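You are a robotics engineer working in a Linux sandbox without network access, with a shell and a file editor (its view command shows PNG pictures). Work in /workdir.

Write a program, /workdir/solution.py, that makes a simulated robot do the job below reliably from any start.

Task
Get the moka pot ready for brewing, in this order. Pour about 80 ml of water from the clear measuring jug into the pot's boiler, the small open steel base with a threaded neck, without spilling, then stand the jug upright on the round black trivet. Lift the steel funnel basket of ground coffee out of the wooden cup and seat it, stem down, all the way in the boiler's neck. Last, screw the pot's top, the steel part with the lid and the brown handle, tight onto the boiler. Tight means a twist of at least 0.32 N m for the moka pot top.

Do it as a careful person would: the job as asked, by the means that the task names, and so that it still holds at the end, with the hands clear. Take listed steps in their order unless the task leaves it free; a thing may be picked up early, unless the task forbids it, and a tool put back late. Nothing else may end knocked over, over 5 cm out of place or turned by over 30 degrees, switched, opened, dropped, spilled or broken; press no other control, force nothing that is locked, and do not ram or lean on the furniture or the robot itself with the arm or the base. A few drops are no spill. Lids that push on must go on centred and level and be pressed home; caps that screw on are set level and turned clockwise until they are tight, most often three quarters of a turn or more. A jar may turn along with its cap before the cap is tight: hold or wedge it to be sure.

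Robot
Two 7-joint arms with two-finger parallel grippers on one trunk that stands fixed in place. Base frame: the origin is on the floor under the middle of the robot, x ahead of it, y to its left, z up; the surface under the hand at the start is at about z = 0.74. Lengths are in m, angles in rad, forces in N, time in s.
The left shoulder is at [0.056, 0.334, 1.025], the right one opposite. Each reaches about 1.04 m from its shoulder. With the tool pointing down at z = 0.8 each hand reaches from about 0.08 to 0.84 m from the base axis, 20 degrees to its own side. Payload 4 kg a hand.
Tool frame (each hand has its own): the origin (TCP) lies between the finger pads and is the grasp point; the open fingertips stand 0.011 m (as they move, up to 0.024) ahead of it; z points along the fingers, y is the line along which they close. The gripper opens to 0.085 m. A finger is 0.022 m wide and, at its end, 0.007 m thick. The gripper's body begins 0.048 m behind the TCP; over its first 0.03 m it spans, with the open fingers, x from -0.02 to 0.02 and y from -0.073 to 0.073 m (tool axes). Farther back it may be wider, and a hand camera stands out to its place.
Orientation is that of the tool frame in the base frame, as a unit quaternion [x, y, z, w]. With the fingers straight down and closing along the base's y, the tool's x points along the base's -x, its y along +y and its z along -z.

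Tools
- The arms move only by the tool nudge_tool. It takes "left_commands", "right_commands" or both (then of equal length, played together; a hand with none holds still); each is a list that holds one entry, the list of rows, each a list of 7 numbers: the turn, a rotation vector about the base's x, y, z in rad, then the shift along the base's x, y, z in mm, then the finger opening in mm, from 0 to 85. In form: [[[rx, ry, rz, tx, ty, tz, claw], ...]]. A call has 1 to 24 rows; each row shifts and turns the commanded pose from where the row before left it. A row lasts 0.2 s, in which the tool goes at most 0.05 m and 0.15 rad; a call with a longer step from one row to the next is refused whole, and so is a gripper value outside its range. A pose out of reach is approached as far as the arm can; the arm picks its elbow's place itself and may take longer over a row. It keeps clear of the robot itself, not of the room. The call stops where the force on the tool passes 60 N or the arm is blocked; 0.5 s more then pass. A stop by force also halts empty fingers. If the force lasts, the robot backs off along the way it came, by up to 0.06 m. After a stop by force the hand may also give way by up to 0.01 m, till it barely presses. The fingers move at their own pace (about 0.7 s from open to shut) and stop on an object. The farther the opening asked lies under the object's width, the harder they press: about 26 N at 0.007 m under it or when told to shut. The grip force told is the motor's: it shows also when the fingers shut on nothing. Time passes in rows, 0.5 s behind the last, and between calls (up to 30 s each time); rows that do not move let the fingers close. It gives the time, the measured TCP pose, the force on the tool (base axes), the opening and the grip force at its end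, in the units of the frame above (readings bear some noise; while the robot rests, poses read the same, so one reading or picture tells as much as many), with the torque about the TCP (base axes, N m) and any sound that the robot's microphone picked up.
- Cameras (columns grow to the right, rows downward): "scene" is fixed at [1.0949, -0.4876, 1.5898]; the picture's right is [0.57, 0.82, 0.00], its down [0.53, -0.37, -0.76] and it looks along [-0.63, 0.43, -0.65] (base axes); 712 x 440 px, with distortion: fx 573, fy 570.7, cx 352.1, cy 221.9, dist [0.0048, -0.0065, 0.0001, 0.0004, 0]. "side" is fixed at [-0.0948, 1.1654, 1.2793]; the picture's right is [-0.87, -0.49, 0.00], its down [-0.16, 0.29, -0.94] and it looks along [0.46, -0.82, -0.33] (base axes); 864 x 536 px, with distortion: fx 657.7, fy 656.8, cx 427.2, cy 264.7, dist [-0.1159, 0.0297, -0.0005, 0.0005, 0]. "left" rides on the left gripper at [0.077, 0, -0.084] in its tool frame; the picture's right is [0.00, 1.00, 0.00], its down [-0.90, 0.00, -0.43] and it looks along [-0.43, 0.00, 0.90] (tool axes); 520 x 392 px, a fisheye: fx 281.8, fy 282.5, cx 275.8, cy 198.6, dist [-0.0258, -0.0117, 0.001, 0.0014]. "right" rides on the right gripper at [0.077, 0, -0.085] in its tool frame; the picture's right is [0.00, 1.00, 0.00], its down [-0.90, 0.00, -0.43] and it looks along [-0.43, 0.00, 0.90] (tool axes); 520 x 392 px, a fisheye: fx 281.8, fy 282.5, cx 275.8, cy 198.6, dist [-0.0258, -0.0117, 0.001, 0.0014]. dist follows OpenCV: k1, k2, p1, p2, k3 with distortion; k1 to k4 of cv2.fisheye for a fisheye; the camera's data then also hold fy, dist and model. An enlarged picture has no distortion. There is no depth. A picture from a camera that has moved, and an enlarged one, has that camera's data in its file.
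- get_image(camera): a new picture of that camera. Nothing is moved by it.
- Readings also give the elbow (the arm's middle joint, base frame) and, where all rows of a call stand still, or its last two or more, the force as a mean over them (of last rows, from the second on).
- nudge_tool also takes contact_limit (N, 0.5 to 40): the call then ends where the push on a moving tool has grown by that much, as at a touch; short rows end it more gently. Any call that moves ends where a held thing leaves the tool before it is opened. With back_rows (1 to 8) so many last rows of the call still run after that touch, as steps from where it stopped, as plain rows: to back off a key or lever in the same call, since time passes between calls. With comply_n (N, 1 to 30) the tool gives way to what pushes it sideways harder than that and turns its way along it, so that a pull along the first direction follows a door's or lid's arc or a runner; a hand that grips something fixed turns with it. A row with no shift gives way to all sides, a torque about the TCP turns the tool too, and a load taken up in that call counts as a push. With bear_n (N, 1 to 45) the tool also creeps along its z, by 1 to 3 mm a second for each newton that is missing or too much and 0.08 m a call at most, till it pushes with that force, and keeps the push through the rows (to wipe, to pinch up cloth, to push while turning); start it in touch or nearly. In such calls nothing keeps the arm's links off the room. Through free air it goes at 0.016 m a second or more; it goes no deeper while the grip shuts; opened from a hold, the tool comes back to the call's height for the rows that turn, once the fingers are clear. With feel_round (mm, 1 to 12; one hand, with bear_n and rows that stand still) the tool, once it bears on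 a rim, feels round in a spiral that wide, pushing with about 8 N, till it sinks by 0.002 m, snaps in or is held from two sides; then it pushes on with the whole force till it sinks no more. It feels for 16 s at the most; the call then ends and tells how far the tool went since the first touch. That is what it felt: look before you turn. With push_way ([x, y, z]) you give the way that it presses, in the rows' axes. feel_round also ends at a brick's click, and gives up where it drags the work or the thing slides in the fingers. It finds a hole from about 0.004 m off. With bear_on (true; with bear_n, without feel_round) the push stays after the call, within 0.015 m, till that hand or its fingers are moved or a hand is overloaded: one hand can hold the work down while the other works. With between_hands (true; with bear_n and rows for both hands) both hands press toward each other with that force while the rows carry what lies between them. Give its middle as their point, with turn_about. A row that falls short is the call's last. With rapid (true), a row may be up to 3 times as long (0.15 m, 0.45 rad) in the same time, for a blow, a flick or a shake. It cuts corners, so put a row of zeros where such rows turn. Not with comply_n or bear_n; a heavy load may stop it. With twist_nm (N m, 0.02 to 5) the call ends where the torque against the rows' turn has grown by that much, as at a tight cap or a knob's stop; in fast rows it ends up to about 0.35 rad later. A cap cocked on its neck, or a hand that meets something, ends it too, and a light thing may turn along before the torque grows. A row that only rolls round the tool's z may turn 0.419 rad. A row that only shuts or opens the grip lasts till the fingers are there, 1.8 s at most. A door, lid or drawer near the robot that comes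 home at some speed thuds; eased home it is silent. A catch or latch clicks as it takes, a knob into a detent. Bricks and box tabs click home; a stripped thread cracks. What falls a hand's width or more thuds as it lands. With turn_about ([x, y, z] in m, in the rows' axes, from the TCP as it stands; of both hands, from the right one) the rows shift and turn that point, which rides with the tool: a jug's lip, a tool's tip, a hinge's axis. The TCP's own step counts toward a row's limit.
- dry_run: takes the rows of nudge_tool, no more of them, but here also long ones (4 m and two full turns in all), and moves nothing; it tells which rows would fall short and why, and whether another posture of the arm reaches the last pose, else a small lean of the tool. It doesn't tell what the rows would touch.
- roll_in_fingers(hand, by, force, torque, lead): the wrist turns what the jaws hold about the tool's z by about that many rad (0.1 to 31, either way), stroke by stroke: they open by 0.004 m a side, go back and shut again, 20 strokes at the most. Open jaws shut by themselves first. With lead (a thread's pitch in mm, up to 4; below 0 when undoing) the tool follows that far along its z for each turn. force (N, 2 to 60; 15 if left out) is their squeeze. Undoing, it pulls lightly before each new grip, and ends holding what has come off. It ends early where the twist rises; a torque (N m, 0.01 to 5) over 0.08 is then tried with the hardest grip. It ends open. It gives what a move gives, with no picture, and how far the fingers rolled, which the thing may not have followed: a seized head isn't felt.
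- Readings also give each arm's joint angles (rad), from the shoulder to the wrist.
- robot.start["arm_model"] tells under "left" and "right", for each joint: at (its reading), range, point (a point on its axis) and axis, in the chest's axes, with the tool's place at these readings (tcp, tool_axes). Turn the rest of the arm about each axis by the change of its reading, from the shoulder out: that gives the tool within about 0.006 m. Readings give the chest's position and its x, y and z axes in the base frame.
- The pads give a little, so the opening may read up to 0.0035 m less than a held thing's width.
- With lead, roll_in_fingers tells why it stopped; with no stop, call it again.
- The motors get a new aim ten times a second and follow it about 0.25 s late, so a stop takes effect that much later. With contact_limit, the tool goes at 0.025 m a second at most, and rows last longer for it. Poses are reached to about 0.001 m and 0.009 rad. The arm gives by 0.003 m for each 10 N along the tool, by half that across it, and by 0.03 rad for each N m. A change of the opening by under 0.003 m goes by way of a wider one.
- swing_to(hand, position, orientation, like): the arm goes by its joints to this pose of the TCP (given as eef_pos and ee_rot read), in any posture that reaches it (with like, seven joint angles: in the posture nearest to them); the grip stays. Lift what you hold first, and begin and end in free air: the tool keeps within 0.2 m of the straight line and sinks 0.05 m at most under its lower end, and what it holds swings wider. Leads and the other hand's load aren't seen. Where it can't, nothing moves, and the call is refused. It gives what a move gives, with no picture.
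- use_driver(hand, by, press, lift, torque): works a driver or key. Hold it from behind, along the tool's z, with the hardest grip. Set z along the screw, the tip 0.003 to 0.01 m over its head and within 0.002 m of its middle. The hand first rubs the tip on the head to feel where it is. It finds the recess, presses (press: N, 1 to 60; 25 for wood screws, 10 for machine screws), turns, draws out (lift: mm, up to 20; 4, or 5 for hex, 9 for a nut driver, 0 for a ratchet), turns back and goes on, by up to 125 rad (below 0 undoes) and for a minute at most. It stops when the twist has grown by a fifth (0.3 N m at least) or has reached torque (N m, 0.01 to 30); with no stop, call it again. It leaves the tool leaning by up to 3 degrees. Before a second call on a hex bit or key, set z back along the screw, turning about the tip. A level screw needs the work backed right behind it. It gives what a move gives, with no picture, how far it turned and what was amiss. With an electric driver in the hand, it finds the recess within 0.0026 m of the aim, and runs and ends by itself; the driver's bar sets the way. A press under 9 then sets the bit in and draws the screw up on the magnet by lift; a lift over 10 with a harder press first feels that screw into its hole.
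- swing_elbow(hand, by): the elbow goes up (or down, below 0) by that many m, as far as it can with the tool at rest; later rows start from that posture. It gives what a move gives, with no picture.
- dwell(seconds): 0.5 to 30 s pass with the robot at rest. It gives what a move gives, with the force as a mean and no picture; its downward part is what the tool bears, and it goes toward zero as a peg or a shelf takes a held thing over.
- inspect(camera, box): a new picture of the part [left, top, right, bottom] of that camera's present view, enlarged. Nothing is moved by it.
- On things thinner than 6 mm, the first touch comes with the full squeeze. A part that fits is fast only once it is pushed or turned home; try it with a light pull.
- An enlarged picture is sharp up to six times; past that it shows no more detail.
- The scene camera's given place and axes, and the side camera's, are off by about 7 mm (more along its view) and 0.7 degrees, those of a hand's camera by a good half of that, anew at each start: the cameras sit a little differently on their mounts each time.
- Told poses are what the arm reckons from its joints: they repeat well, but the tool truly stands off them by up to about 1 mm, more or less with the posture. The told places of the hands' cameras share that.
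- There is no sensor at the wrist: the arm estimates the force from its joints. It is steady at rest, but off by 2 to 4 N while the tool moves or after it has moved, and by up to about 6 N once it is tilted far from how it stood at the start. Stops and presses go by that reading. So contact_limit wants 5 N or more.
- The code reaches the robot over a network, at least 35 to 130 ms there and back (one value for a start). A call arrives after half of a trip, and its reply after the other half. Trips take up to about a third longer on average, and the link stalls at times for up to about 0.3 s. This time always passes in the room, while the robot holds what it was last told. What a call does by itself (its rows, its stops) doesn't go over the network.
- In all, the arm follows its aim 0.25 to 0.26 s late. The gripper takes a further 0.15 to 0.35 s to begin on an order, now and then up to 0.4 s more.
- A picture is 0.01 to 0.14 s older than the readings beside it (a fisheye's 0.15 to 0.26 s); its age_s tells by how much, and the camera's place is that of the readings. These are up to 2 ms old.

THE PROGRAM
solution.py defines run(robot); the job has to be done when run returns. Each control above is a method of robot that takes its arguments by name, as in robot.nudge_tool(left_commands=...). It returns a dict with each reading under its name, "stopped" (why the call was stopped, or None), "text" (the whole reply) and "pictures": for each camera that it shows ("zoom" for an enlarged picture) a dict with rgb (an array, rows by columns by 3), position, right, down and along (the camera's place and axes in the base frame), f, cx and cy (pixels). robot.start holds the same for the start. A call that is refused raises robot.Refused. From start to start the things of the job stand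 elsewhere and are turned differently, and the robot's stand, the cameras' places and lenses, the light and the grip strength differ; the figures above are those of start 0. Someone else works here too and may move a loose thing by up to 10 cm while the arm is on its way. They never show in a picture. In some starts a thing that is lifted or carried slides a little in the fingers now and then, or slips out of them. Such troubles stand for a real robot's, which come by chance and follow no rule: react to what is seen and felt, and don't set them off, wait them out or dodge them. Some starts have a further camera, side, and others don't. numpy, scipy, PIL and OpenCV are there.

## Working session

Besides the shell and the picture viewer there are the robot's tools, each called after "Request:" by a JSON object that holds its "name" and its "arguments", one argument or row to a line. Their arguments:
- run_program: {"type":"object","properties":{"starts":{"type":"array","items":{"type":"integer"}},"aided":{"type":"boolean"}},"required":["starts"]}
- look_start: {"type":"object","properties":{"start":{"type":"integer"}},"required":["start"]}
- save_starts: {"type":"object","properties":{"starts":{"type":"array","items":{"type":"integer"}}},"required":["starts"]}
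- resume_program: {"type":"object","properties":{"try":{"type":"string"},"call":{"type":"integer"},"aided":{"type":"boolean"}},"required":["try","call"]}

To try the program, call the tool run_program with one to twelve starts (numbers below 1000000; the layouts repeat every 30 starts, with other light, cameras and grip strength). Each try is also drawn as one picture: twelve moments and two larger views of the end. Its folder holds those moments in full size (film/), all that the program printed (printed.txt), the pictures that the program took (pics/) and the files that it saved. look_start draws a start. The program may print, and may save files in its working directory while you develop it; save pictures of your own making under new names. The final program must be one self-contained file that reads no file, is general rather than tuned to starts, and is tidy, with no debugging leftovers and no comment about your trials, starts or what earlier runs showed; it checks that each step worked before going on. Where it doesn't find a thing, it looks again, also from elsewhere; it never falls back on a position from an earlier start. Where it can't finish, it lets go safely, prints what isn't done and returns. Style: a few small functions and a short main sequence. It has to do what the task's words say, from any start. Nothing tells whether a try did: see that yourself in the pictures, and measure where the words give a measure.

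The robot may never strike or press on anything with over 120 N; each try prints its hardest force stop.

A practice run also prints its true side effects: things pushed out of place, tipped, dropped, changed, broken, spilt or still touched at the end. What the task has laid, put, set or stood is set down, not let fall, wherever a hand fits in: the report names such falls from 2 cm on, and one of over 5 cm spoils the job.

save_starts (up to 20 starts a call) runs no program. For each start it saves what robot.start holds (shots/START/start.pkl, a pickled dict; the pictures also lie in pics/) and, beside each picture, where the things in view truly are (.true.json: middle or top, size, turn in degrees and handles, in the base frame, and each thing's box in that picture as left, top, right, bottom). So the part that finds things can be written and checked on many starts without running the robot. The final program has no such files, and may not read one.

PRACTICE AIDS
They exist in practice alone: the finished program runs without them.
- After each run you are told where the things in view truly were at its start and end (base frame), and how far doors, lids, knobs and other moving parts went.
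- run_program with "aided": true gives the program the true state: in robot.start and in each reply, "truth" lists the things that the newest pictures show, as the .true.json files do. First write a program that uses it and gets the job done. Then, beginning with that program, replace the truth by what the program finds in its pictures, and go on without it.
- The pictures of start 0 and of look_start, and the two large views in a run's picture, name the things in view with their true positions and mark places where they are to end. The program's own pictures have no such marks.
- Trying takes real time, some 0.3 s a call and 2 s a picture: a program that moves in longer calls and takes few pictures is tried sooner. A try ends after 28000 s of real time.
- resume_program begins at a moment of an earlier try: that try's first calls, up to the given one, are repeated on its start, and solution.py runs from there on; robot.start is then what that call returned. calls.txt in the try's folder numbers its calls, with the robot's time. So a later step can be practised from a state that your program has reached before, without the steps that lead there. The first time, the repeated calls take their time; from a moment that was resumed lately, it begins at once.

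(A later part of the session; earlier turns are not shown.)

View /tmp/m.png

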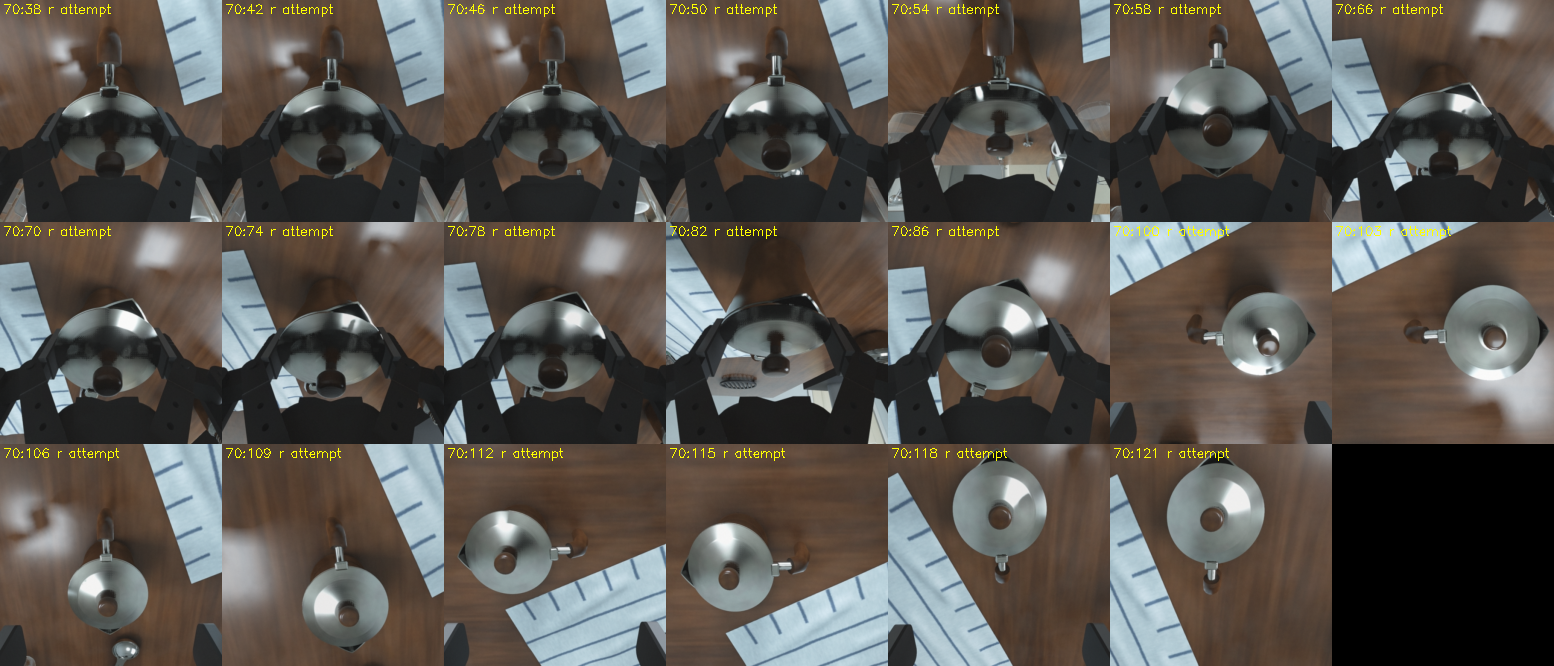

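```bash
cd /workdir; ls; wc -l src/*.py; cat build.sh; cat src/a_geometry.py src/b_vision.py
```

```text
__pycache__
build.sh
dev
pics
runs
shots
solution.py
src
src_v1
src_v2
start0
   70 src/a_geometry.py
  210 src/b_vision.py
  215 src/c_arm.py
  155 src/d_find.py
  227 src/e_jug.py
  312 src/f_pot.py
   90 src/x_dev.py
 1279 total
#!/bin/sh
cd /workdir; cat src/a_geometry.py src/b_vision.py src/c_arm.py src/d_find.py src/e_jug.py src/f_pot.py > solution.py
[ "$1" = final ] || cat src/x_dev.py >> solution.py
python -m pyflakes solution.py 2>/dev/null; python -m py_compile solution.py
import math
from collections import namedtuple

import cv2
import numpy as np
from scipy.optimize import least_squares
from scipy.spatial.transform import Rotation

UP = np.array([0.0, 0.0, 1.0])
deg = math.radians
norm = np.linalg.norm


class Setback(Exception):
    """A step did not work out."""


# ---------------------------------------------------------------- geometry

def spin(vector):
    return Rotation.from_rotvec(vector).as_matrix()


def wrap(angle):
    return (angle + math.pi) % math.tau - math.pi


def heading(azimuth):
    return np.array([math.cos(azimuth), math.sin(azimuth), 0.0])


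def bearing(vector):
    return math.atan2(vector[1], vector[0])


def at_height(point, z):
    return np.array([point[0], point[1], z])


def tipped(azimuth, tilt=0.0):
    """Axes of an upright thing that faces the azimuth and is tipped forward."""
    return spin(UP * azimuth) @ spin([0, tilt, 0])


def pointing(azimuth, lean=0.0):
    """Tool axes: camera side toward the azimuth, fingers leaning that way from straight down."""
    return tipped(azimuth, -lean) @ np.diag([1.0, -1.0, -1.0])


class Pose:
    """A place and axes; `@` carries points or another pose out of its frame."""

    def __init__(self, p=(0, 0, 0), R=np.eye(3)):
        self.p, self.R = np.array(p, float), np.array(R, float)

    def __matmul__(self, other):
        if isinstance(other, Pose):
            return Pose(self @ other.p, self.R @ other.R)
        return np.asarray(other, float) @ self.R.T + self.p

    def __add__(self, shift):
        return Pose(self.p + shift, self.R)

    def inverse(self):
        return Pose(-self.p @ self.R, self.R.T)

    @staticmethod
    def putting(own_point, place, R):
        """The pose with axes R that has its own point at the place."""
        return Pose(place - R @ np.asarray(own_point, float), R)


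# ---------------------------------------------------------------- pictures

EYE = np.array([0.077, 0.0, -0.0845])       # a hand camera's place and line of sight, tool frame
GAZE = np.array([-0.4307, 0.0, 0.9025])
DROOP = math.atan2(-GAZE[0], GAZE[2])


class View:
    """A hand camera's picture as brightness and warmth (red against blue), read at points in space."""

    def __init__(self, picture, tool, mount=Pose()):
        axes = np.array([picture["right"], picture["down"], picture["along"]]).T
        self.picture, self.tool = picture, tool
        self.told = tool.inverse() @ Pose(picture["position"], Rotation.from_matrix(axes).as_matrix())
        self.pose = tool @ self.told @ mount
        rgb = picture["rgb"].astype(np.float32) + 6
        self.layers = np.dstack([np.log(rgb.mean(2)), (rgb[..., 0] - rgb[..., 2]) / rgb.sum(2)])

    def pixels(self, points):
        lens = self.picture
        x, y, z = np.moveaxis((self.pose.inverse() @ points).astype(np.float32), -1, 0)
        if lens.get("model") == "fisheye":
            off = np.hypot(x, y) + 1e-9
            angle = np.arctan2(off, z)
            scale = angle * np.polyval([*lens["dist"][::-1], 1], angle ** 2) / off
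        else:
            scale = 1 / np.maximum(z, 1e-3)
        return lens["cx"] + lens["f"] * x * scale, lens["cy"] + lens.get("fy", lens["f"]) * y * scale

    def reader(self, near, grain):
        """A function from points to (brightness, warmth), smoothed to the grain; NaN outside."""
        layers = cv2.GaussianBlur(self.layers, (0, 0),
                                  max(0.3, 0.4 * grain * self.picture["f"] / norm(near - self.pose.p)))

        def read(points):
            u, v = (np.atleast_2d(a).astype(np.float32) for a in self.pixels(points))
            return np.moveaxis(cv2.remap(layers, u, v, cv2.INTER_LINEAR, borderValue=(np.nan, np.nan)), -1, 0)
        return read


def ring(radius, z=0.0, count=32):
    angles = np.linspace(-math.pi, math.pi, count, endpoint=False)
    radii = radius(angles) if callable(radius) else radius
    return np.stack([radii * np.cos(angles), radii * np.sin(angles), np.full(count, z)], -1)


def sure(lead, scale):
    """How clearly, from -1 to 1, the leads of each candidate are above zero."""
    return np.nan_to_num(np.tanh(lead / scale)).mean(-1)


def rate(views, match, base, offsets, grain, pivot=(0, 0, 0)):
    """How well the pictures match a thing at each offset (shift, turn about the pivot) from base."""
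    scores = np.zeros(len(offsets))
    for view in views:
        read = view.reader(base.p, grain)
        for first in range(0, len(offsets), 4000):
            part = offsets[first:first + 4000]
            turns = (base.R @ spin(part[:, 3:])).transpose(0, 2, 1)
            places = (base @ (part[:, :3] + pivot))[:, None]
            scores[first:first + 4000] += match(lambda points: read((points - pivot) @ turns + places), grain)
    return scores / len(views)


def lattice(counts, steps):
    axes = [np.arange(-count, count + 1) * step for count, step in zip(counts, steps)]
    return np.stack(np.meshgrid(*axes, indexing="ij"), -1).reshape(-1, 6)


def fit(views, match, base, spans, grain=0.002, lever=0.05, pivot=(0, 0, 0)):
    """The best matching pose about the spans (x, y, z, then turns) round base, and its score."""
    spans, best, pivot = np.array(spans, float), np.zeros(6), np.array(pivot, float)
    units = np.array([1, 1, 1, 1 / lever, 1 / lever, 1 / lever])
    counts, step = np.ceil(spans / (grain * units)), grain
    for _ in range(12):
        offsets = best + lattice(counts, step * units)
        scores = rate(views, match, base, offsets, max(step, 0.0006), pivot)
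        moved, best = np.abs((offsets[scores.argmax()] - best) / units).max(), offsets[scores.argmax()]
        if moved < (counts.max() - 0.5) * step:
            step /= 2
        if step < 0.0001:
            break
        counts = (spans > 0) * 2
    return base @ Pose.putting(pivot, best[:3] + pivot, spin(best[3:])), scores.max()


def true_mount(views, necks):
    """How a camera sits off its told pose, from where it saw the boiler's neck in several views."""
    rays = [view.pose.inverse() @ neck for view, neck in zip(views, necks)]

    def misfit(guess):
        mount, neck = Pose(guess[:3], spin(guess[3:6])), [*guess[6:], TABLE + BOILER_HEIGHT]
        misses = [np.cross((view.tool @ view.told @ mount).inverse() @ neck, ray / norm(ray))
                  for view, ray in zip(views, rays)]
        return np.r_[np.ravel(misses) / 0.0005, guess[:3] / 0.003, guess[3:6] / 0.006]
    result = least_squares(misfit, np.r_[np.zeros(6), necks[0][:2]], x_scale=0.001)
    return Pose(result.x[:3], spin(result.x[3:6])), np.abs(result.fun[:-6]).max() * 0.0005


# ---------------------------------------------------------------- the things and how they look
# Each match takes `see` (points in the thing's frame -> brightness, warmth) and the grain in metres.

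TABLE = 0.74
NECK_RADIUS, BOILER_HEIGHT = 0.026, 0.063
TRIVET_RADIUS, TRIVET_HEIGHT = 0.072, 0.014
LID_RADIUS, LID_HEIGHT = 0.0408, 0.092
FLANGE_RADII = (0.0244, 0.0274)
JUG_HEIGHT = 0.145
WATER_RADIUS = 0.034


def match_neck(see, grain):
    """The boiler's bright rim round its darker inside; origin in the middle of the rim."""
    return sure(see(ring(NECK_RADIUS + grain))[0] - see(ring(NECK_RADIUS - grain))[0], 0.9)


def match_boiler(see, grain):
    inside, shoulder = see(ring(0.014, 0, 12)), see(ring(0.032, -0.016, 12))
    table = see(ring(0.06, -BOILER_HEIGHT, 12))
    return (3 * match_neck(see, grain) + sure(table[1] - inside[1], 0.06)
            + sure(shoulder[0] - inside[0], 0.5) + sure(table[0] - inside[0] + 0.2, 0.3)) / 6


def match_trivet(see, grain):
    """A colourless slatted disc on the wood; origin in the middle of its top."""
    edge, table = (see(ring(TRIVET_RADIUS + side * (grain + 0.001), -0.003)) for side in (-1, 1))
    slats = see(ring(0.045))
    return np.minimum(sure(table[1] - edge[1] + 0.1 * (table[0] - edge[0]), 0.08),
                      0.6 + 0.4 * sure(0.1 - slats[1], 0.04))


def match_lid(see, grain):
    """A round steel lid; origin in the middle of its edge."""
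    inner, outer = see(ring(LID_RADIUS - grain)), see(ring(LID_RADIUS + grain))
    return sure(np.abs(inner[0] - outer[0]) + 3 * (outer[1] - inner[1]), 0.6)


def match_top(see, grain):
    knob, steel = see(ring(0.0065, 0.024, 16)), see(ring(0.029, 0.003, 16))
    return (2 * match_lid(see, grain) + sure(knob[1] - steel[1], 0.08) + sure(0.07 - steel[1], 0.04)) / 4


def match_held_top(see, grain):
    """The lid and its dark knob as the camera of the hand that holds it sees them, x toward that camera."""
    inner, outer = (see(ring(0.0092 + side * grain, 0, 16) @ tipped(0, deg(56)).T + 0.0225 * UP) for side in (-1, 1))
    return (2 * match_lid(see, grain) + sure(outer[0] - inner[0], 0.4)) / 3


def match_top_handle(see, grain):
    """The top's steel arm and brown handle along its x, the spout opposite."""
    def stands_out(points, aside):
        points = np.array(points)
        return see(points), (see(points + [0, aside, 0]) + see(points - [0, aside, 0])) / 2
    arm, beside_arm = stands_out([[x, 0, -0.001] for x in (0.044, 0.047, 0.05, 0.053)], 0.009)
    grip, beside_grip = stands_out([[x, 0, -0.004] for x in (0.06, 0.063, 0.066, 0.069)], 0.013)
    spout, beside_spout = stands_out([[x, 0, -0.003] for x in (-0.043, -0.045)], 0.02)
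    return (sure(beside_arm[1] - arm[1], 0.1) + sure(0.07 - arm[1], 0.04) + sure(grip[1] - 0.07, 0.04)
            + sure(grip[1] - beside_grip[1], 0.1) + sure(beside_spout[0] - spout[0], 0.5)) / 5


def match_jar(see, grain):
    """A jar's plain bright lid; origin in the middle of its top."""
    inner, outer, middle = see(ring(0.042 - grain)), see(ring(0.046 + grain)), see(ring(0.02))
    return np.minimum(sure(inner[0] - outer[0], 0.3), sure(0.05 - middle[1], 0.03))


def match_funnel(see, grain):
    """A steel flange round brown grounds; origin in the middle of the flange."""
    low, high = FLANGE_RADII
    inset = min(grain, (high - low) / 2)
    within, inner, outer, beyond = (see(ring(r, 0, 40)) for r in (low - grain, low + inset, high - inset, high + grain))
    grounds = see(ring(0.014, 0, 40))
    edges = (2 * sure(inner[0] - within[0], 0.7) + sure(np.abs(outer[0] - beyond[0]), 0.5)) / 3
    return np.minimum(edges, sure(grounds[1] - inner[1] - 0.08, 0.05))


def jug_rim(grow, spout, rise):
    """The rim's line, grown outward and, for a slanting view from behind, upward at the front."""
    points = ring(lambda a: 0.0592 + grow + spout * np.exp(-np.abs(a / 0.27) ** 1.5), JUG_HEIGHT - 0.001, 64)
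    return points + rise * grow * ring(1.0, 0, 64)[:, :1] * UP


def match_rim(see, grain, spout=0.0125, rise=0.0):
    """The jug's rim, a dark and colourless line; origin under the jug's axis, x toward the spout."""
    wide = 0.0012 + 1.5 * grain
    line, inner, outer = (np.tensordot([1, 3], see(jug_rim(grow, spout, rise)), 1) for grow in (0, -wide, wide))
    return sure(np.minimum(inner, outer) - line, 0.3)


def match_rim_from_behind(see, grain):
    return match_rim(see, grain, rise=1.0)


def match_jug(see, grain):
    water, table = see(ring(0.044, 0.033, 16)), see(ring(0.064, 0.033, 16))
    return (2 * match_rim(see, grain, 0) + sure(table[1] - water[1], 0.08)) / 3


def water_level(view, neck):
    """The water's height over the table, from its far edge against the boiler's dark wall; 0 where none shows."""
    eye, heights = view.pose.p, np.arange(0.004, 0.046, 0.00025)
    arc = ring(WATER_RADIUS, 0, 160)[50:111] @ tipped(bearing(neck - eye)).T
    edges = at_height(neck, TABLE) + arc + heights[:, None, None] * UP
    in_mouth = eye + (edges - eye) * (neck[2] - eye[2]) / (edges[..., 2:] - eye[2])
    hidden = norm(in_mouth - neck, axis=-1) > NECK_RADIUS - 0.0015
    profile = np.ma.median(np.ma.array(view.reader(neck, 0.0006)(edges)[0], mask=hidden), axis=1).filled(np.nan)
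    steps = np.nan_to_num(np.correlate(profile, np.repeat([0.1, 0, -0.1], [10, 1, 10]), "valid"))
    return heights[steps.argmax() + 10] if steps.max() > 0.3 and steps.argmax() > 2 else 0.0
```

```bash
cd /workdir; cat src/c_arm.py src/x_dev.py
```

```text
# ---------------------------------------------------------------- arms

UPPER_ARM, FOREARM, HAND = 0.421, 0.314, 0.31
INWARD, WRIST_RANGES, WRIST_SPAN = 1.65, (3.05, 2.04, 3.05), (0.26, 0.725)
CRUISE, SWING_FLOOR = 1.02, 0.975
PINCH_WIDTHS = {"jug": 0.0216, "funnel": 2 * FLANGE_RADII[1], "top": 2 * LID_RADIUS}
HAND_BALLS = np.array([                      # x, y, z, radius in the tool frame
    [0, -0.04, 0.005, 0.015], [0, 0.04, 0.005, 0.015], [0, -0.045, -0.04, 0.025], [0, 0.045, -0.04, 0.025],
    [-0.01, 0, -0.1, 0.05], [0.08, 0, -0.1, 0.025], [0, 0, -0.2, 0.05], [0, 0, -0.31, 0.06]])
TRUNK = [[0, 0, 2, 0.06], [0.06, 0.33, 1.2, 0.08], [0.06, -0.33, 1.2, 0.08]]      # x, y, top, radius


class Arm:
    def __init__(self, robot, side):
        self.robot, self.side = robot, side
        self.sign = 1 if side == "right" else -1
        self.shoulder = np.array([0.056, -0.334 * self.sign, 1.025])
        self.opening, self.mount, self.failed = 85.0, Pose(), []
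        self.wrist_flipped = False                   # whether slanting poses are to be taken with the wrist bent back
        self.holding, self.held = None, Pose()       # the name of what it holds, and that thing's pose in the tool
        self.read(robot.start)
        self.lens = View(robot.start["pictures"][side], self.pose)

    def read(self, reply):
        def get(name):
            return np.array(reply[f"{self.side}_{name}"], float)
        self.pose = Pose(get("eef_pos"), Rotation.from_quat(get("ee_rot")).as_matrix())
        self.force, self.torque, self.elbow = get("wrist_force"), get("ft_torque"), get("elbow")
        self.width, self.roll = float(get("grip_width")), self.sign * get("joint angles")[6]

    def call(self, tool, **arguments):
        reply = getattr(self.robot, tool)(**arguments)
        if self.side + "_eef_pos" in reply:
            self.read(reply)
        return reply

    def commands(self, rows):
        return {self.side + "_commands": [[[*map(float, row), self.opening] for row in rows]]}

    def send(self, rows, **limits):
        """Play rows of turn and shift; returns why they were stopped, or None."""
        for first in range(0, len(rows), 24):
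            stopped = self.call("nudge_tool", **self.commands(rows[first:first + 24]), **limits)["stopped"]
            if stopped:
                return stopped

    def move(self, *poses, step=0.04, turn=0.13, **limits):
        """Go through the poses and settle; returns why the move was stopped, or None."""
        return self.send(rows_through([self.pose, *poses], step, turn) + [np.zeros(6)], **limits)

    def go(self, *poses, **pace):
        """A move that has to arrive."""
        stopped = self.move(*poses, **pace)
        if not stopped and apart(self.pose, poses[-1]) > 0.003:
            stopped = self.move(poses[-1], **pace)
        if stopped or apart(self.pose, poses[-1]) > 0.01:
            self.give_up(poses[-1], stopped or "out of reach")

    def give_up(self, goal, why):
        self.failed.append(goal)
        raise Setback(f"the {self.side} hand does not get where it should ({why})")

    def has_failed(self, goal):
        return any(apart(goal, other) < 0.06 for other in self.failed)

    def fly(self, goal, floor=CRUISE, **pace):
        """Rise to the floor height as far as the reach allows, cross over, and come down to the goal."""
        def raised(pose):
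            higher = [pose + UP * lift for lift in np.arange(floor - pose.p[2], 0, -0.01)]
            return next((high for high in higher if self.strain(high) < max(0.95, self.strain(pose))), pose)
        start, end = raised(self.pose), raised(goal)
        if not self.holding and min(start.p[2], end.p[2]) > SWING_FLOOR and self.swing(start, end):
            return self.go(goal, **pace) if apart(self.pose, goal) > 0.003 else None
        (lean0, twist0), (lean1, twist1) = lean_and_twist(start), lean_and_twist(end)
        upright = max(norm(lean0), norm(lean1)) < deg(35)
        about = upright * (self.plane(end) + self.roll_at(end) - self.plane(start) - self.roll)
        turn = about + wrap(twist1 - twist0 - about)
        between = [Pose(start.p + (end.p - start.p) * u, spin(lean0 + (lean1 - lean0) * u) @ pointing(twist0 + turn * u))
                   for u in np.linspace(0, 1, 7)]
        trial = self.commands(rows_through([self.pose, *between, goal], 1, 1))
        if not self.has_failed(goal) and "fall short" in self.call("dry_run", **trial)["text"]:
            self.give_up(goal, "the way is out of reach")
        self.go(*between, goal, **pace)
        sunk = self.shoulder[2] + UPPER_ARM * math.cos(self.posture(goal)[1]) - self.elbow[2]
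        if sunk > 0.02:
            self.call("swing_elbow", hand=self.side, by=float(sunk))

    def swing(self, start, end):
        """Cross by the joints, which leaves the elbow up; says whether the robot would."""
        if apart(self.pose, start) > 0.003:
            self.move(start)
        like = self.posture(end) * np.resize([self.sign, 1], 7)
        try:
            self.call("swing_to", hand=self.side, position=end.p.tolist(), like=like.tolist(),
                      orientation=Rotation.from_matrix(end.R).as_quat().tolist())
        except self.robot.Refused:
            return False
        return True

    def rest(self):
        """Go out of the way, to where the camera overlooks this side of the table."""
        self.fly(Pose([0.36, -0.6 * self.sign, 1.18], pointing(deg(20) * self.sign, deg(22))), floor=1.15)

    def grip(self, millimetres):
        self.opening = float(millimetres)
        self.send([np.zeros(6)])

    def shut_on(self, name, pose):
        self.grip(0)
        self.holding, self.held = name, self.pose.inverse() @ pose
        self.held.p[1] = 0
        self.check_grip()

    def check_grip(self):
        if abs(self.width - PINCH_WIDTHS[self.holding]) > 0.006:
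            name, self.holding = self.holding, None
            raise Setback(f"the {name} is not in the fingers")

    def let_go(self, opening, *retreat):
        self.grip(opening)
        self.holding = None
        self.move(*retreat, step=0.015)

    def load(self):
        """The pose of the held thing."""
        return self.pose @ self.held

    def placing(self, pose):
        """The tool pose that gives the held thing this pose."""
        return pose @ self.held.inverse()

    def look(self, target=None, size=None):
        """The hand camera's whole view, or an enlarged one of a ball round the target."""
        if target is None:
            return View(self.call("get_image", camera=self.side)["pictures"][self.side], self.pose, self.mount)
        own, corner = self.pose.inverse() @ target, np.array(self.lens.layers.shape[1::-1]) - 1
        half = np.clip(self.lens.picture["f"] * size / norm(own - EYE), 20, corner.min() / 2)
        middle = np.clip(self.lens.pixels(self.lens.tool @ own), half, corner - half)
        reply = self.call("inspect", camera=self.side, box=[int(edge) for edge in (*middle - half, *middle + half)])
        return View(reply["pictures"]["zoom"], self.pose, self.mount)

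    def plane(self, pose):
        return bearing(wrist(pose) - self.shoulder)

    def posture(self, pose):
        """The joint angles, counted as the right arm's are, that give a tool pose with the elbow up."""
        span = wrist(pose) - self.shoulder
        elbow = math.acos(np.clip((span @ span - UPPER_ARM ** 2 - FOREARM ** 2) / (2 * UPPER_ARM * FOREARM), -1, 1))
        shoulder = (math.acos(span[2] / norm(span))
                    - math.atan2(FOREARM * math.sin(elbow), UPPER_ARM + FOREARM * math.cos(elbow)))
        hand = tipped(bearing(span), shoulder + elbow).T @ pose.R
        rough = wrap(lean_and_twist(pose)[1] - bearing(span))
        if self.wrist_flipped and pose.R[2, 2] > -0.8:
            side, rough = -1, 0
        else:
            side = math.copysign(1, math.cos(bearing(hand[2]) - rough))
        return np.array([bearing(span), shoulder, 0, elbow, -bearing(side * hand[:, 2]),
                         side * math.acos(np.clip(hand[2, 2], -1, 1)), rough + wrap(bearing(side * hand[2]) - rough)])

    def roll_at(self, pose):
        return self.posture(pose)[6]

    def strain(self, pose):
        """How near a tool pose comes to the arm's limits, with the elbow up: 1 is at them."""
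        joints, span = self.posture(pose), norm(wrist(pose) - self.shoulder)
        return max(self.sign * joints[0] / INWARD, *np.abs(joints[4:]) / WRIST_RANGES,
                   abs(2 * span - sum(WRIST_SPAN)) / np.ptp(WRIST_SPAN))

    def burden(self, poses, pillars=()):
        """A cost of tool poses for nearing the arm's limits or bringing the hand near the pillars."""
        strain = max(map(self.strain, poses))
        return (0.2 * strain + (max(0, strain - 0.75) / 0.2) ** 2 + 1.5 * any(map(self.has_failed, poses))
                + crowding(poses, HAND_BALLS, [*pillars, *TRUNK]))


def wrist(pose):
    return pose.p - HAND * pose.R[:, 2]


def apart(one, other):
    """The distance of two poses, a radian counting as 0.2 m."""
    return max(norm(one.p - other.p), 0.2 * Rotation.from_matrix(one.R.T @ other.R).magnitude())


def rows_through(poses, step, turn):
    rows = []
    for last, pose in zip(poses, poses[1:]):
        shift, rotation = pose.p - last.p, Rotation.from_matrix(pose.R @ last.R.T).as_rotvec()
        count = max(1, math.ceil(max(norm(shift) / step, norm(rotation) / turn)))
        rows += [np.r_[rotation, shift * 1000] / count] * count
    return rows


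def lean_and_twist(pose):
    axis = np.cross(-UP, pose.R[:, 2])
    lean = axis / (norm(axis) + 1e-12) * math.atan2(norm(axis), -pose.R[2, 2])
    return lean, bearing(spin(-lean) @ pose.R[:, 0])


def crowding(poses, balls, pillars):
    """A cost for balls (x, y, z, radius), carried by the poses, that come near pillars (x, y, top, radius)."""
    if not len(pillars):
        return 0.0
    pillars = np.array(pillars)
    offsets = np.array([pose @ balls[:, :3] for pose in poses])[:, :, None] - pillars[:, :3]
    beside = np.maximum(norm(offsets[..., :2], axis=-1) - pillars[:, 3], 0)
    gap = (np.hypot(beside, np.maximum(offsets[..., 2], 0)) - balls[:, 3:]).min()
    return (max(0, 0.03 - gap) / 0.015) ** 2


def viewpoint(target, distance, R, sight=GAZE):
    """The tool pose with axes R from which the camera has the target along the given line of sight."""
    return Pose.putting(EYE + distance * np.asarray(sight), target, R)


# ---------------------------------------------------------------- dev helpers
import pickle, sys, builtins, traceback, time
np.set_printoptions(precision=4, suppress=True, linewidth=200)
LAST, DATA, LOG = {}, [], open('log.txt', 'w')
T0 = time.time()
def say(*a): builtins.print(f"[{LAST.get('n')}]", *a, file=LOG, flush=True)
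def print(*a):
    say('PRINT', *a, *([LAST.get('score')] if a[0] == 'Setback:' else []))
    if str(a[0]).startswith(('Setback', 'Not done', 'The ')): builtins.print(*a)
def mm(v): return np.round(np.asarray(v) * 1000, 1)
def true_jug():
    t = LAST['measuring jug']; c = np.array(t['centre']); az = deg(t['yaw'] + 180)
    return Pose.putting([-0.0145, 0, 0.0725], c, tipped(az, deg(t['tilt'])))
def true_place(name):
    try:
        if name == 'jug': return true_jug().p
        if name == 'boiler': return at_height(LAST['moka boiler neck']['top'], 0.803)
        if name == 'trivet': return at_height(LAST['trivet']['centre'], 0.754)
        if name == 'top': t = LAST['moka pot top']; return np.array(t['centre']) + 0.019 * heading(deg(t['yaw'])) + UP * 0.045
        if name == 'funnel': return np.array(LAST['coffee funnel basket']['centre']) + [0.005, 0.003, 0.027]
        if name == 'jar': return at_height(LAST['jar lid']['centre'], 0.871)
    except KeyError: return np.full(3, np.nan)
TRUE_NAMES = {'jug': ('measuring jug',), 'funnel': ('coffee funnel basket',), 'top': ('moka pot top',)}
_call = Arm.call
def _logged(self, tool, **a):
    t0 = time.time()
    o = _call(self, tool, **a); LAST['n'] = LAST.get('n', 0) + 1
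    LAST['clock'] = o.get('clock', LAST.get('clock'))
    spent = LAST.setdefault('spent', {}); spent[tool] = np.add(spent.get(tool, 0), [1, time.time() - t0])
    b = LAST['bench']
    if self.side + '_joint angles' in o: LAST['joints' + self.side] = np.array(o[self.side + '_joint angles'])
    for arm in (b.left, b.right):
        for n in TRUE_NAMES.get(arm.holding, ()): LAST.setdefault('touched', set()).add(n)
    for t in o.get('truth', []):
        if 'centre' in t or t['name'] == 'moka boiler neck':
            old = LAST.get(t['name'])
            if old and t['name'] != 'moka pot lid' and 'centre' in t and norm(np.subtract(old['centre'], t['centre'])) > 0.006 and t['name'] not in LAST.get('touched', ()): say('MOVED', t['name'], old['centre'], old.get('yaw'), t['centre'], t.get('yaw'), t.get('tilt'))
            LAST[t['name']] = t; LAST.get('touched', set()).discard(t['name'])
    if o.get('stopped'): say('  ! STOPPED', self.side, tool, o['stopped'][:110])
    extra = [l for l in o['text'].split('\n') if not l.startswith(('left', 'right', 'chest', 'clock', 'stops so', 'stopped'))]
    if extra and extra != ['every row is in reach'] and tool not in ('inspect', 'get_image', 'swing_elbow'): say('  >', str(extra)[:200])
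    if tool in ('inspect', 'get_image'):
        st = [f.name for f in traceback.extract_stack()[:-2] if f.name not in ('_w', '_logged', '<listcomp>')][-3:]
        pic = dict(list(o['pictures'].values())[0]); pic['rgb'] = cv2.imencode('.png', pic['rgb'])[1]
        DATA.append(dict(n=LAST['n'], tag=st, side=self.side, tool=(self.pose.p, self.pose.R), mount=(self.mount.p, self.mount.R), held=(self.held.p.copy(), self.held.R), picture=pic, truth={k: v for k, v in LAST.items() if isinstance(v, dict) and 'name' in v}))
    return o
Arm.call = _logged
def spy(owner, name, after, before=None):
    f = owner[name] if isinstance(owner, dict) else getattr(owner, name)
    def _w(*a, **k):
        if before: before(*a)
        r = f(*a, **k)
        try: after(r, *a)
        except Exception as e: say('spy failed', name, repr(e))
        return r
    owner.__setitem__(name, _w) if isinstance(owner, dict) else setattr(owner, name, _w)
G = globals()
spy(G, 'fit', lambda r, *a: (LAST.__setitem__('score', (LAST.get('score', [])[-2:] + [round(float(r[1]), 2)])), LAST.__setitem__('fit', r[0])))
spy(Bench, '__init__', lambda r, b, *a: LAST.__setitem__('bench', b))
spy(Bench, 'confirm', lambda r, b, arm, name, place: say('confirm', arm.side[0], name, r, LAST.pop('score', None), 'err', mm((b.places[name].p if r else place) - true_place(name)), round(math.degrees(bearing(b.places[name].R[:, 0]))) if r else '', np.round((b.places[name].p if r else place)[:2], 3)))
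spy(Bench, 'make_sure', lambda r, b, arm, name, *a: say('sure', name, LAST.pop('score')[-1], mm(LAST['fit'].p - b.places[name].p)))
spy(G, 'true_mount', lambda r, *a: say('mount', mm(r[0].p), Rotation.from_matrix(r[0].R).as_rotvec(degrees=True).round(2), mm(r[1])))
def _keep(arm, *a): LAST['held'] = (arm.held.p.copy(), arm.held.R.copy())
def _same(arm): return 'same' if np.allclose(arm.held.p, LAST['held'][0]) else 'NEW'
def _jug(r, arm, *a):
    j = LAST['fit']; r = (arm.pose.inverse() @ j).inverse(); d = r @ FROM_BEHIND.inverse()
    say('jug in hand', _same(arm), len(a), LAST.pop('score', [0])[-1], 'sag', round(-Rotation.from_matrix(d.R).as_rotvec(degrees=True)[1], 1), mm(r.p - FROM_BEHIND.p), 'tilt', round(math.degrees(math.acos(j.R[2, 2])), 1), *(('true', LAST['measuring jug']['tilt'], 'lip err', mm(j @ LIP - true_jug() @ LIP), 'used', mm(arm.load() @ LIP - true_jug() @ LIP)) if 'measuring jug' in LAST else ()))
spy(G, 'see_held_jug', _jug, _keep)
spy(G, 'millilitres', lambda r, *a: say('  ml', round(r, 1), LAST.pop('score', [0])[-1], 't', LAST['clock']))
def _funnel(r, arm):
    f = arm.load(); r = arm.held; t = LAST.get('coffee funnel basket')
    say('funnel in hand', LAST.pop('score', [0])[-1], mm(r.p), r.R[:, 2].round(3), 'tilt', round(math.degrees(math.acos(f.R[2, 2])), 1), *(('true', t['tilt'], 'err', mm(f @ [0, 0, -0.029] - t['centre'])) if t else ()))
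spy(G, 'see_held_funnel', _funnel)
def _top(r, arm):
    t = LAST.get('moka pot top')
    say('top in hand', _same(arm), LAST.pop('score', [0])[-1], mm(arm.pose.inverse() @ LAST['fit'].p), 'w', arm.width, *(('true tilt', t['tilt'], 'err', mm(arm.load().p - true_place('top'))) if t else ()))
spy(G, 'see_held_top', _top, _keep)
spy(Arm, 'fly', lambda r, arm, goal, *a: say('fly', arm.side[0], goal.p.round(3), 'strain', round(arm.strain(goal), 2), arm.posture(goal).round(1), (LAST['joints' + arm.side] * np.resize([arm.sign, 1], 7)).round(1), 't', LAST['clock']))
spy(Arm, 'swing', lambda r, arm, *a: r or say('SWING REFUSED'))
spy(G, 'attempt', lambda r, *a: say('==== step', r, 'clock', LAST.get('clock'), 'wall', round(time.time() - T0)))
_run = run
def run(robot):
    try: _run(robot)
    except Exception:
        say(traceback.format_exc()); builtins.print('CRASH', traceback.format_exc()[-300:])
    finally:
        say('spent', LAST.get('spent'), 'cpu', time.process_time())
        pickle.dump(DATA, open('data.pkl', 'wb'))
```

```bash
cd /workdir; cat src/d_find.py
```

```text
# ---------------------------------------------------------------- finding things

def settle_jug(view, pose):
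    pose, _ = fit([view], match_rim, pose, [0, 0, 0, 0, 0, math.pi], lever=0.07)
    return fit([view], match_rim, pose, [0.002, 0.002, 0.002, 0, 0, 0.05], 0.001, 0.07)


def settle_top(view, pose):
    return fit([view], match_top_handle, pose, [0, 0, 0, 0, 0, math.pi])[0], rate(
        [view], match_top, pose, np.zeros((1, 6)), 0.001)[0]


def settle_funnel(view, pose):
    return fit([view], match_funnel, pose, [0.002, 0.002, 0.002, 0.25, 0.25, 0], 0.001, 0.02)


# match, height of the thing's origin, radius of a picture of it, least score in a wide and in a near view, finer fit
Kind = namedtuple("Kind", "match height size hint enough settle", defaults=[None])
KINDS = {
    "jug": Kind(match_jug, TABLE, 0.1, 0.22, 0.36, settle_jug),
    "boiler": Kind(match_boiler, TABLE + BOILER_HEIGHT, 0.05, 0.3, 0.45),
    "trivet": Kind(match_trivet, TABLE + TRIVET_HEIGHT, 0.1, 0.42, 0.5),
    "funnel": Kind(match_funnel, TABLE + 0.087, 0.055, 0.18, 0.5, settle_funnel),
    "top": Kind(match_top, TABLE + LID_HEIGHT, 0.085, 0.39, 0.55, settle_top),
    "jar": Kind(match_jar, TABLE + 0.131, 0.07, 0.6, 0.55),
}
PILLARS = {                                  # x, y, top, radius in each thing's frame
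    "jug": [[0, 0, JUG_HEIGHT, 0.061], [0.05, 0, JUG_HEIGHT, 0.023], [-0.085, 0, 0.14, 0.017]],
    "boiler": [[0, 0, 0, 0.04]], "funnel": [[0, 0, 0.008, 0.048]], "jar": [[0, 0, 0, 0.05]],
    "top": [[0, 0, 0.032, 0.045], [0.06, 0, 0, 0.02]], "trivet": [[0, 0, 0, TRIVET_RADIUS]],
}
STATIONS = [                                 # hand, camera's x and y, the fingers' lean
    ("right", 0.33, -0.28, 22), ("left", 0.33, 0.26, 22), ("left", 0.62, 0.16, 32), ("right", 0.52, -0.2, 25),
    ("right", 0.3, -0.48, 15), ("left", 0.32, 0.46, 15), ("left", 0.4, 0.06, 15), ("right", 0.68, -0.05, 32)]


class Bench:
    """The two arms, and where the things were last seen."""

    def __init__(self, robot):
        self.robot, self.left, self.right = robot, Arm(robot, "left"), Arm(robot, "right")
        self.places, self.kinds, self.lost = {}, dict(KINDS), {"jug", "boiler", "trivet", "funnel", "top"}
        self.doubted = np.zeros(3)                       # the place that a last look did not bear out
        self.screwer, self.turned = None, 0.0            # the hand that screws the top on, and how far it has

    def pillars(self, *but):
        return [[*self.places[name] @ part[:3], part[3]] for name, parts in PILLARS.items()
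                if name in self.places and name not in but for part in parts]

    def confirm(self, arm, name, place):
        """Fit the thing in an enlarged picture of the place; says whether it is there."""
        kind = self.kinds[name]
        view = arm.look(place + UP * JUG_HEIGHT * (name == "jug"), kind.size)
        pose, score = fit([view], kind.match, Pose(place), [0.02, 0.02, 0, 0, 0, 0])
        if kind.settle:
            pose, score = kind.settle(view, pose)
        if score >= kind.enough and abs(pose.p[2] - place[2]) < 0.015:
            self.places[name] = pose
            self.lost.discard(name)
            return True
        return False

    def scan(self, arm, view, name, middle, reach):
        """Try the likeliest spots of a wide view, within the reach (x, y) of the middle."""
        kind = self.kinds[name]
        offsets = lattice(np.r_[np.array(reach) / 0.004, np.zeros(4)].round(), [0.004] * 6)
        base = Pose(at_height(middle, kind.height))
        scores = rate([view], kind.match, base, offsets, 0.003)
        for _ in range(3):
            best = offsets[scores.argmax()]
            if scores.max() > kind.hint and self.confirm(arm, name, base @ best[:3]):
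                return True
            scores[norm(offsets - best, axis=1) < 0.04] = -1
        return False

    def survey(self):
        """Look over the table with the free hands, from one station after another, till nothing is missing."""
        for side, x, y, lean in STATIONS:
            arm = getattr(self, side)
            if self.lost and not arm.holding:
                arm.fly(Pose.putting(EYE, [x, y, 1.3], pointing(0, deg(lean))), floor=1.15)
                view = arm.look()
                for name in sorted(self.lost):
                    self.scan(arm, view, name, [x + 0.13, y], [0.24, 0.4])
        for arm in (self.left, self.right):
            if not arm.holding:
                arm.rest()
        if self.lost:
            raise Setback("could not find the " + " or the ".join(sorted(self.lost)))

    def refind(self, arm, name):
        """Find a thing where it was or near there, if need be from other spots; returns how far it has moved."""
        before, start = self.places[name], arm.pose
        last = at_height(before.p, self.kinds[name].height)
        if not (self.confirm(arm, name, last) or self.scan(arm, arm.look(), name, last, [0.14, 0.14])):
            high = start + 0.1 * UP
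            for spot in sorted((high + 0.08 * heading(way * math.pi / 2) for way in range(4)), key=arm.strain)[:3]:
                arm.move(high, spot, step=0.02)
                found = self.scan(arm, arm.look(), name, last, [0.14, 0.14])
                if found:
                    break
            arm.move(high, step=0.02)
            if not found:
                self.lost.add(name)
                raise Setback(f"lost sight of the {name}")
        return norm(self.places[name].p - before.p)

    def close_in(self, arm, name, plan, **pace):
        """Fly to the lookout that the plan gives for the thing's place, till the thing is seen to have stayed."""
        for _ in range(4):
            lookout = plan(self.places[name])
            arm.fly(lookout, **pace)
            if self.refind(arm, name) < 0.02:
                return self.places[name]
        raise Setback(f"the {name} keeps moving")

    def make_sure(self, arm, name, match=None):
        """A last look, past whatever is in the way by now, that the thing is still where it was."""
        kind, place = self.kinds[name], self.places[name]
        view = arm.look(place.p + UP * JUG_HEIGHT * (name == "jug"), kind.size)
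        seen, score = fit([view], match or kind.match, place, [0.012, 0.012, 0, 0, 0, 0])
        if (score < 0.25 or norm(seen.p - place.p) > 0.008) and norm(self.doubted - place.p) > 0.005:
            self.doubted = place.p
            raise Setback(f"the {name} seems to have been moved")

    def note(self, name, pose, looks_like=None):
        """Keep where a thing has been put, and what it looks like there."""
        self.places[name] = pose
        self.kinds[name] = (looks_like or self.kinds[name])._replace(height=pose.p[2])

    def true_up_camera(self, arm):
        """Find how the hand's camera really sits by looking at the boiler from all round."""
        views, necks = [], []
        for twist, distance, aside in ((-100, 0.27, 20), (-60, 0.42, 0), (0, 0.27, -20), (60, 0.42, -20),
                                       (100, 0.27, 20), (40, 0.3, 0)):
            neck = self.places["boiler"].p
            sight = spin([deg(aside), 0, 0]) @ spin([0, deg(8), 0]) @ GAZE
            facing = pointing(bearing(neck - arm.shoulder) + deg(twist), deg(20))
            leans = [deg(lean) * heading(deg(way)) for lean in (0, 12, 24) for way in range(0, 360, 45)]
            arm.fly(min((viewpoint(neck, distance, spin(lean) @ facing, sight) for lean in leans),
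                        key=lambda pose: arm.burden([pose], self.pillars())), floor=0.98)
            view = arm.look(neck, 0.05)
            pose, score = fit([view], match_neck, Pose(neck), [0.016, 0.016, 0.004, 0, 0, 0])
            if score > 0.4:
                views, necks = views + [view], necks + [pose.p]
            elif self.refind(arm, "boiler") > 0.02:
                raise Setback("the boiler has moved")
        mount, miss = true_mount(views, necks) if len(views) > 4 else (None, math.inf)
        if miss > 0.002:
            raise Setback(f"the {arm.side} camera's views of the boiler do not agree")
        arm.mount = mount
        self.refind(arm, "boiler")
        arm.rest()
```

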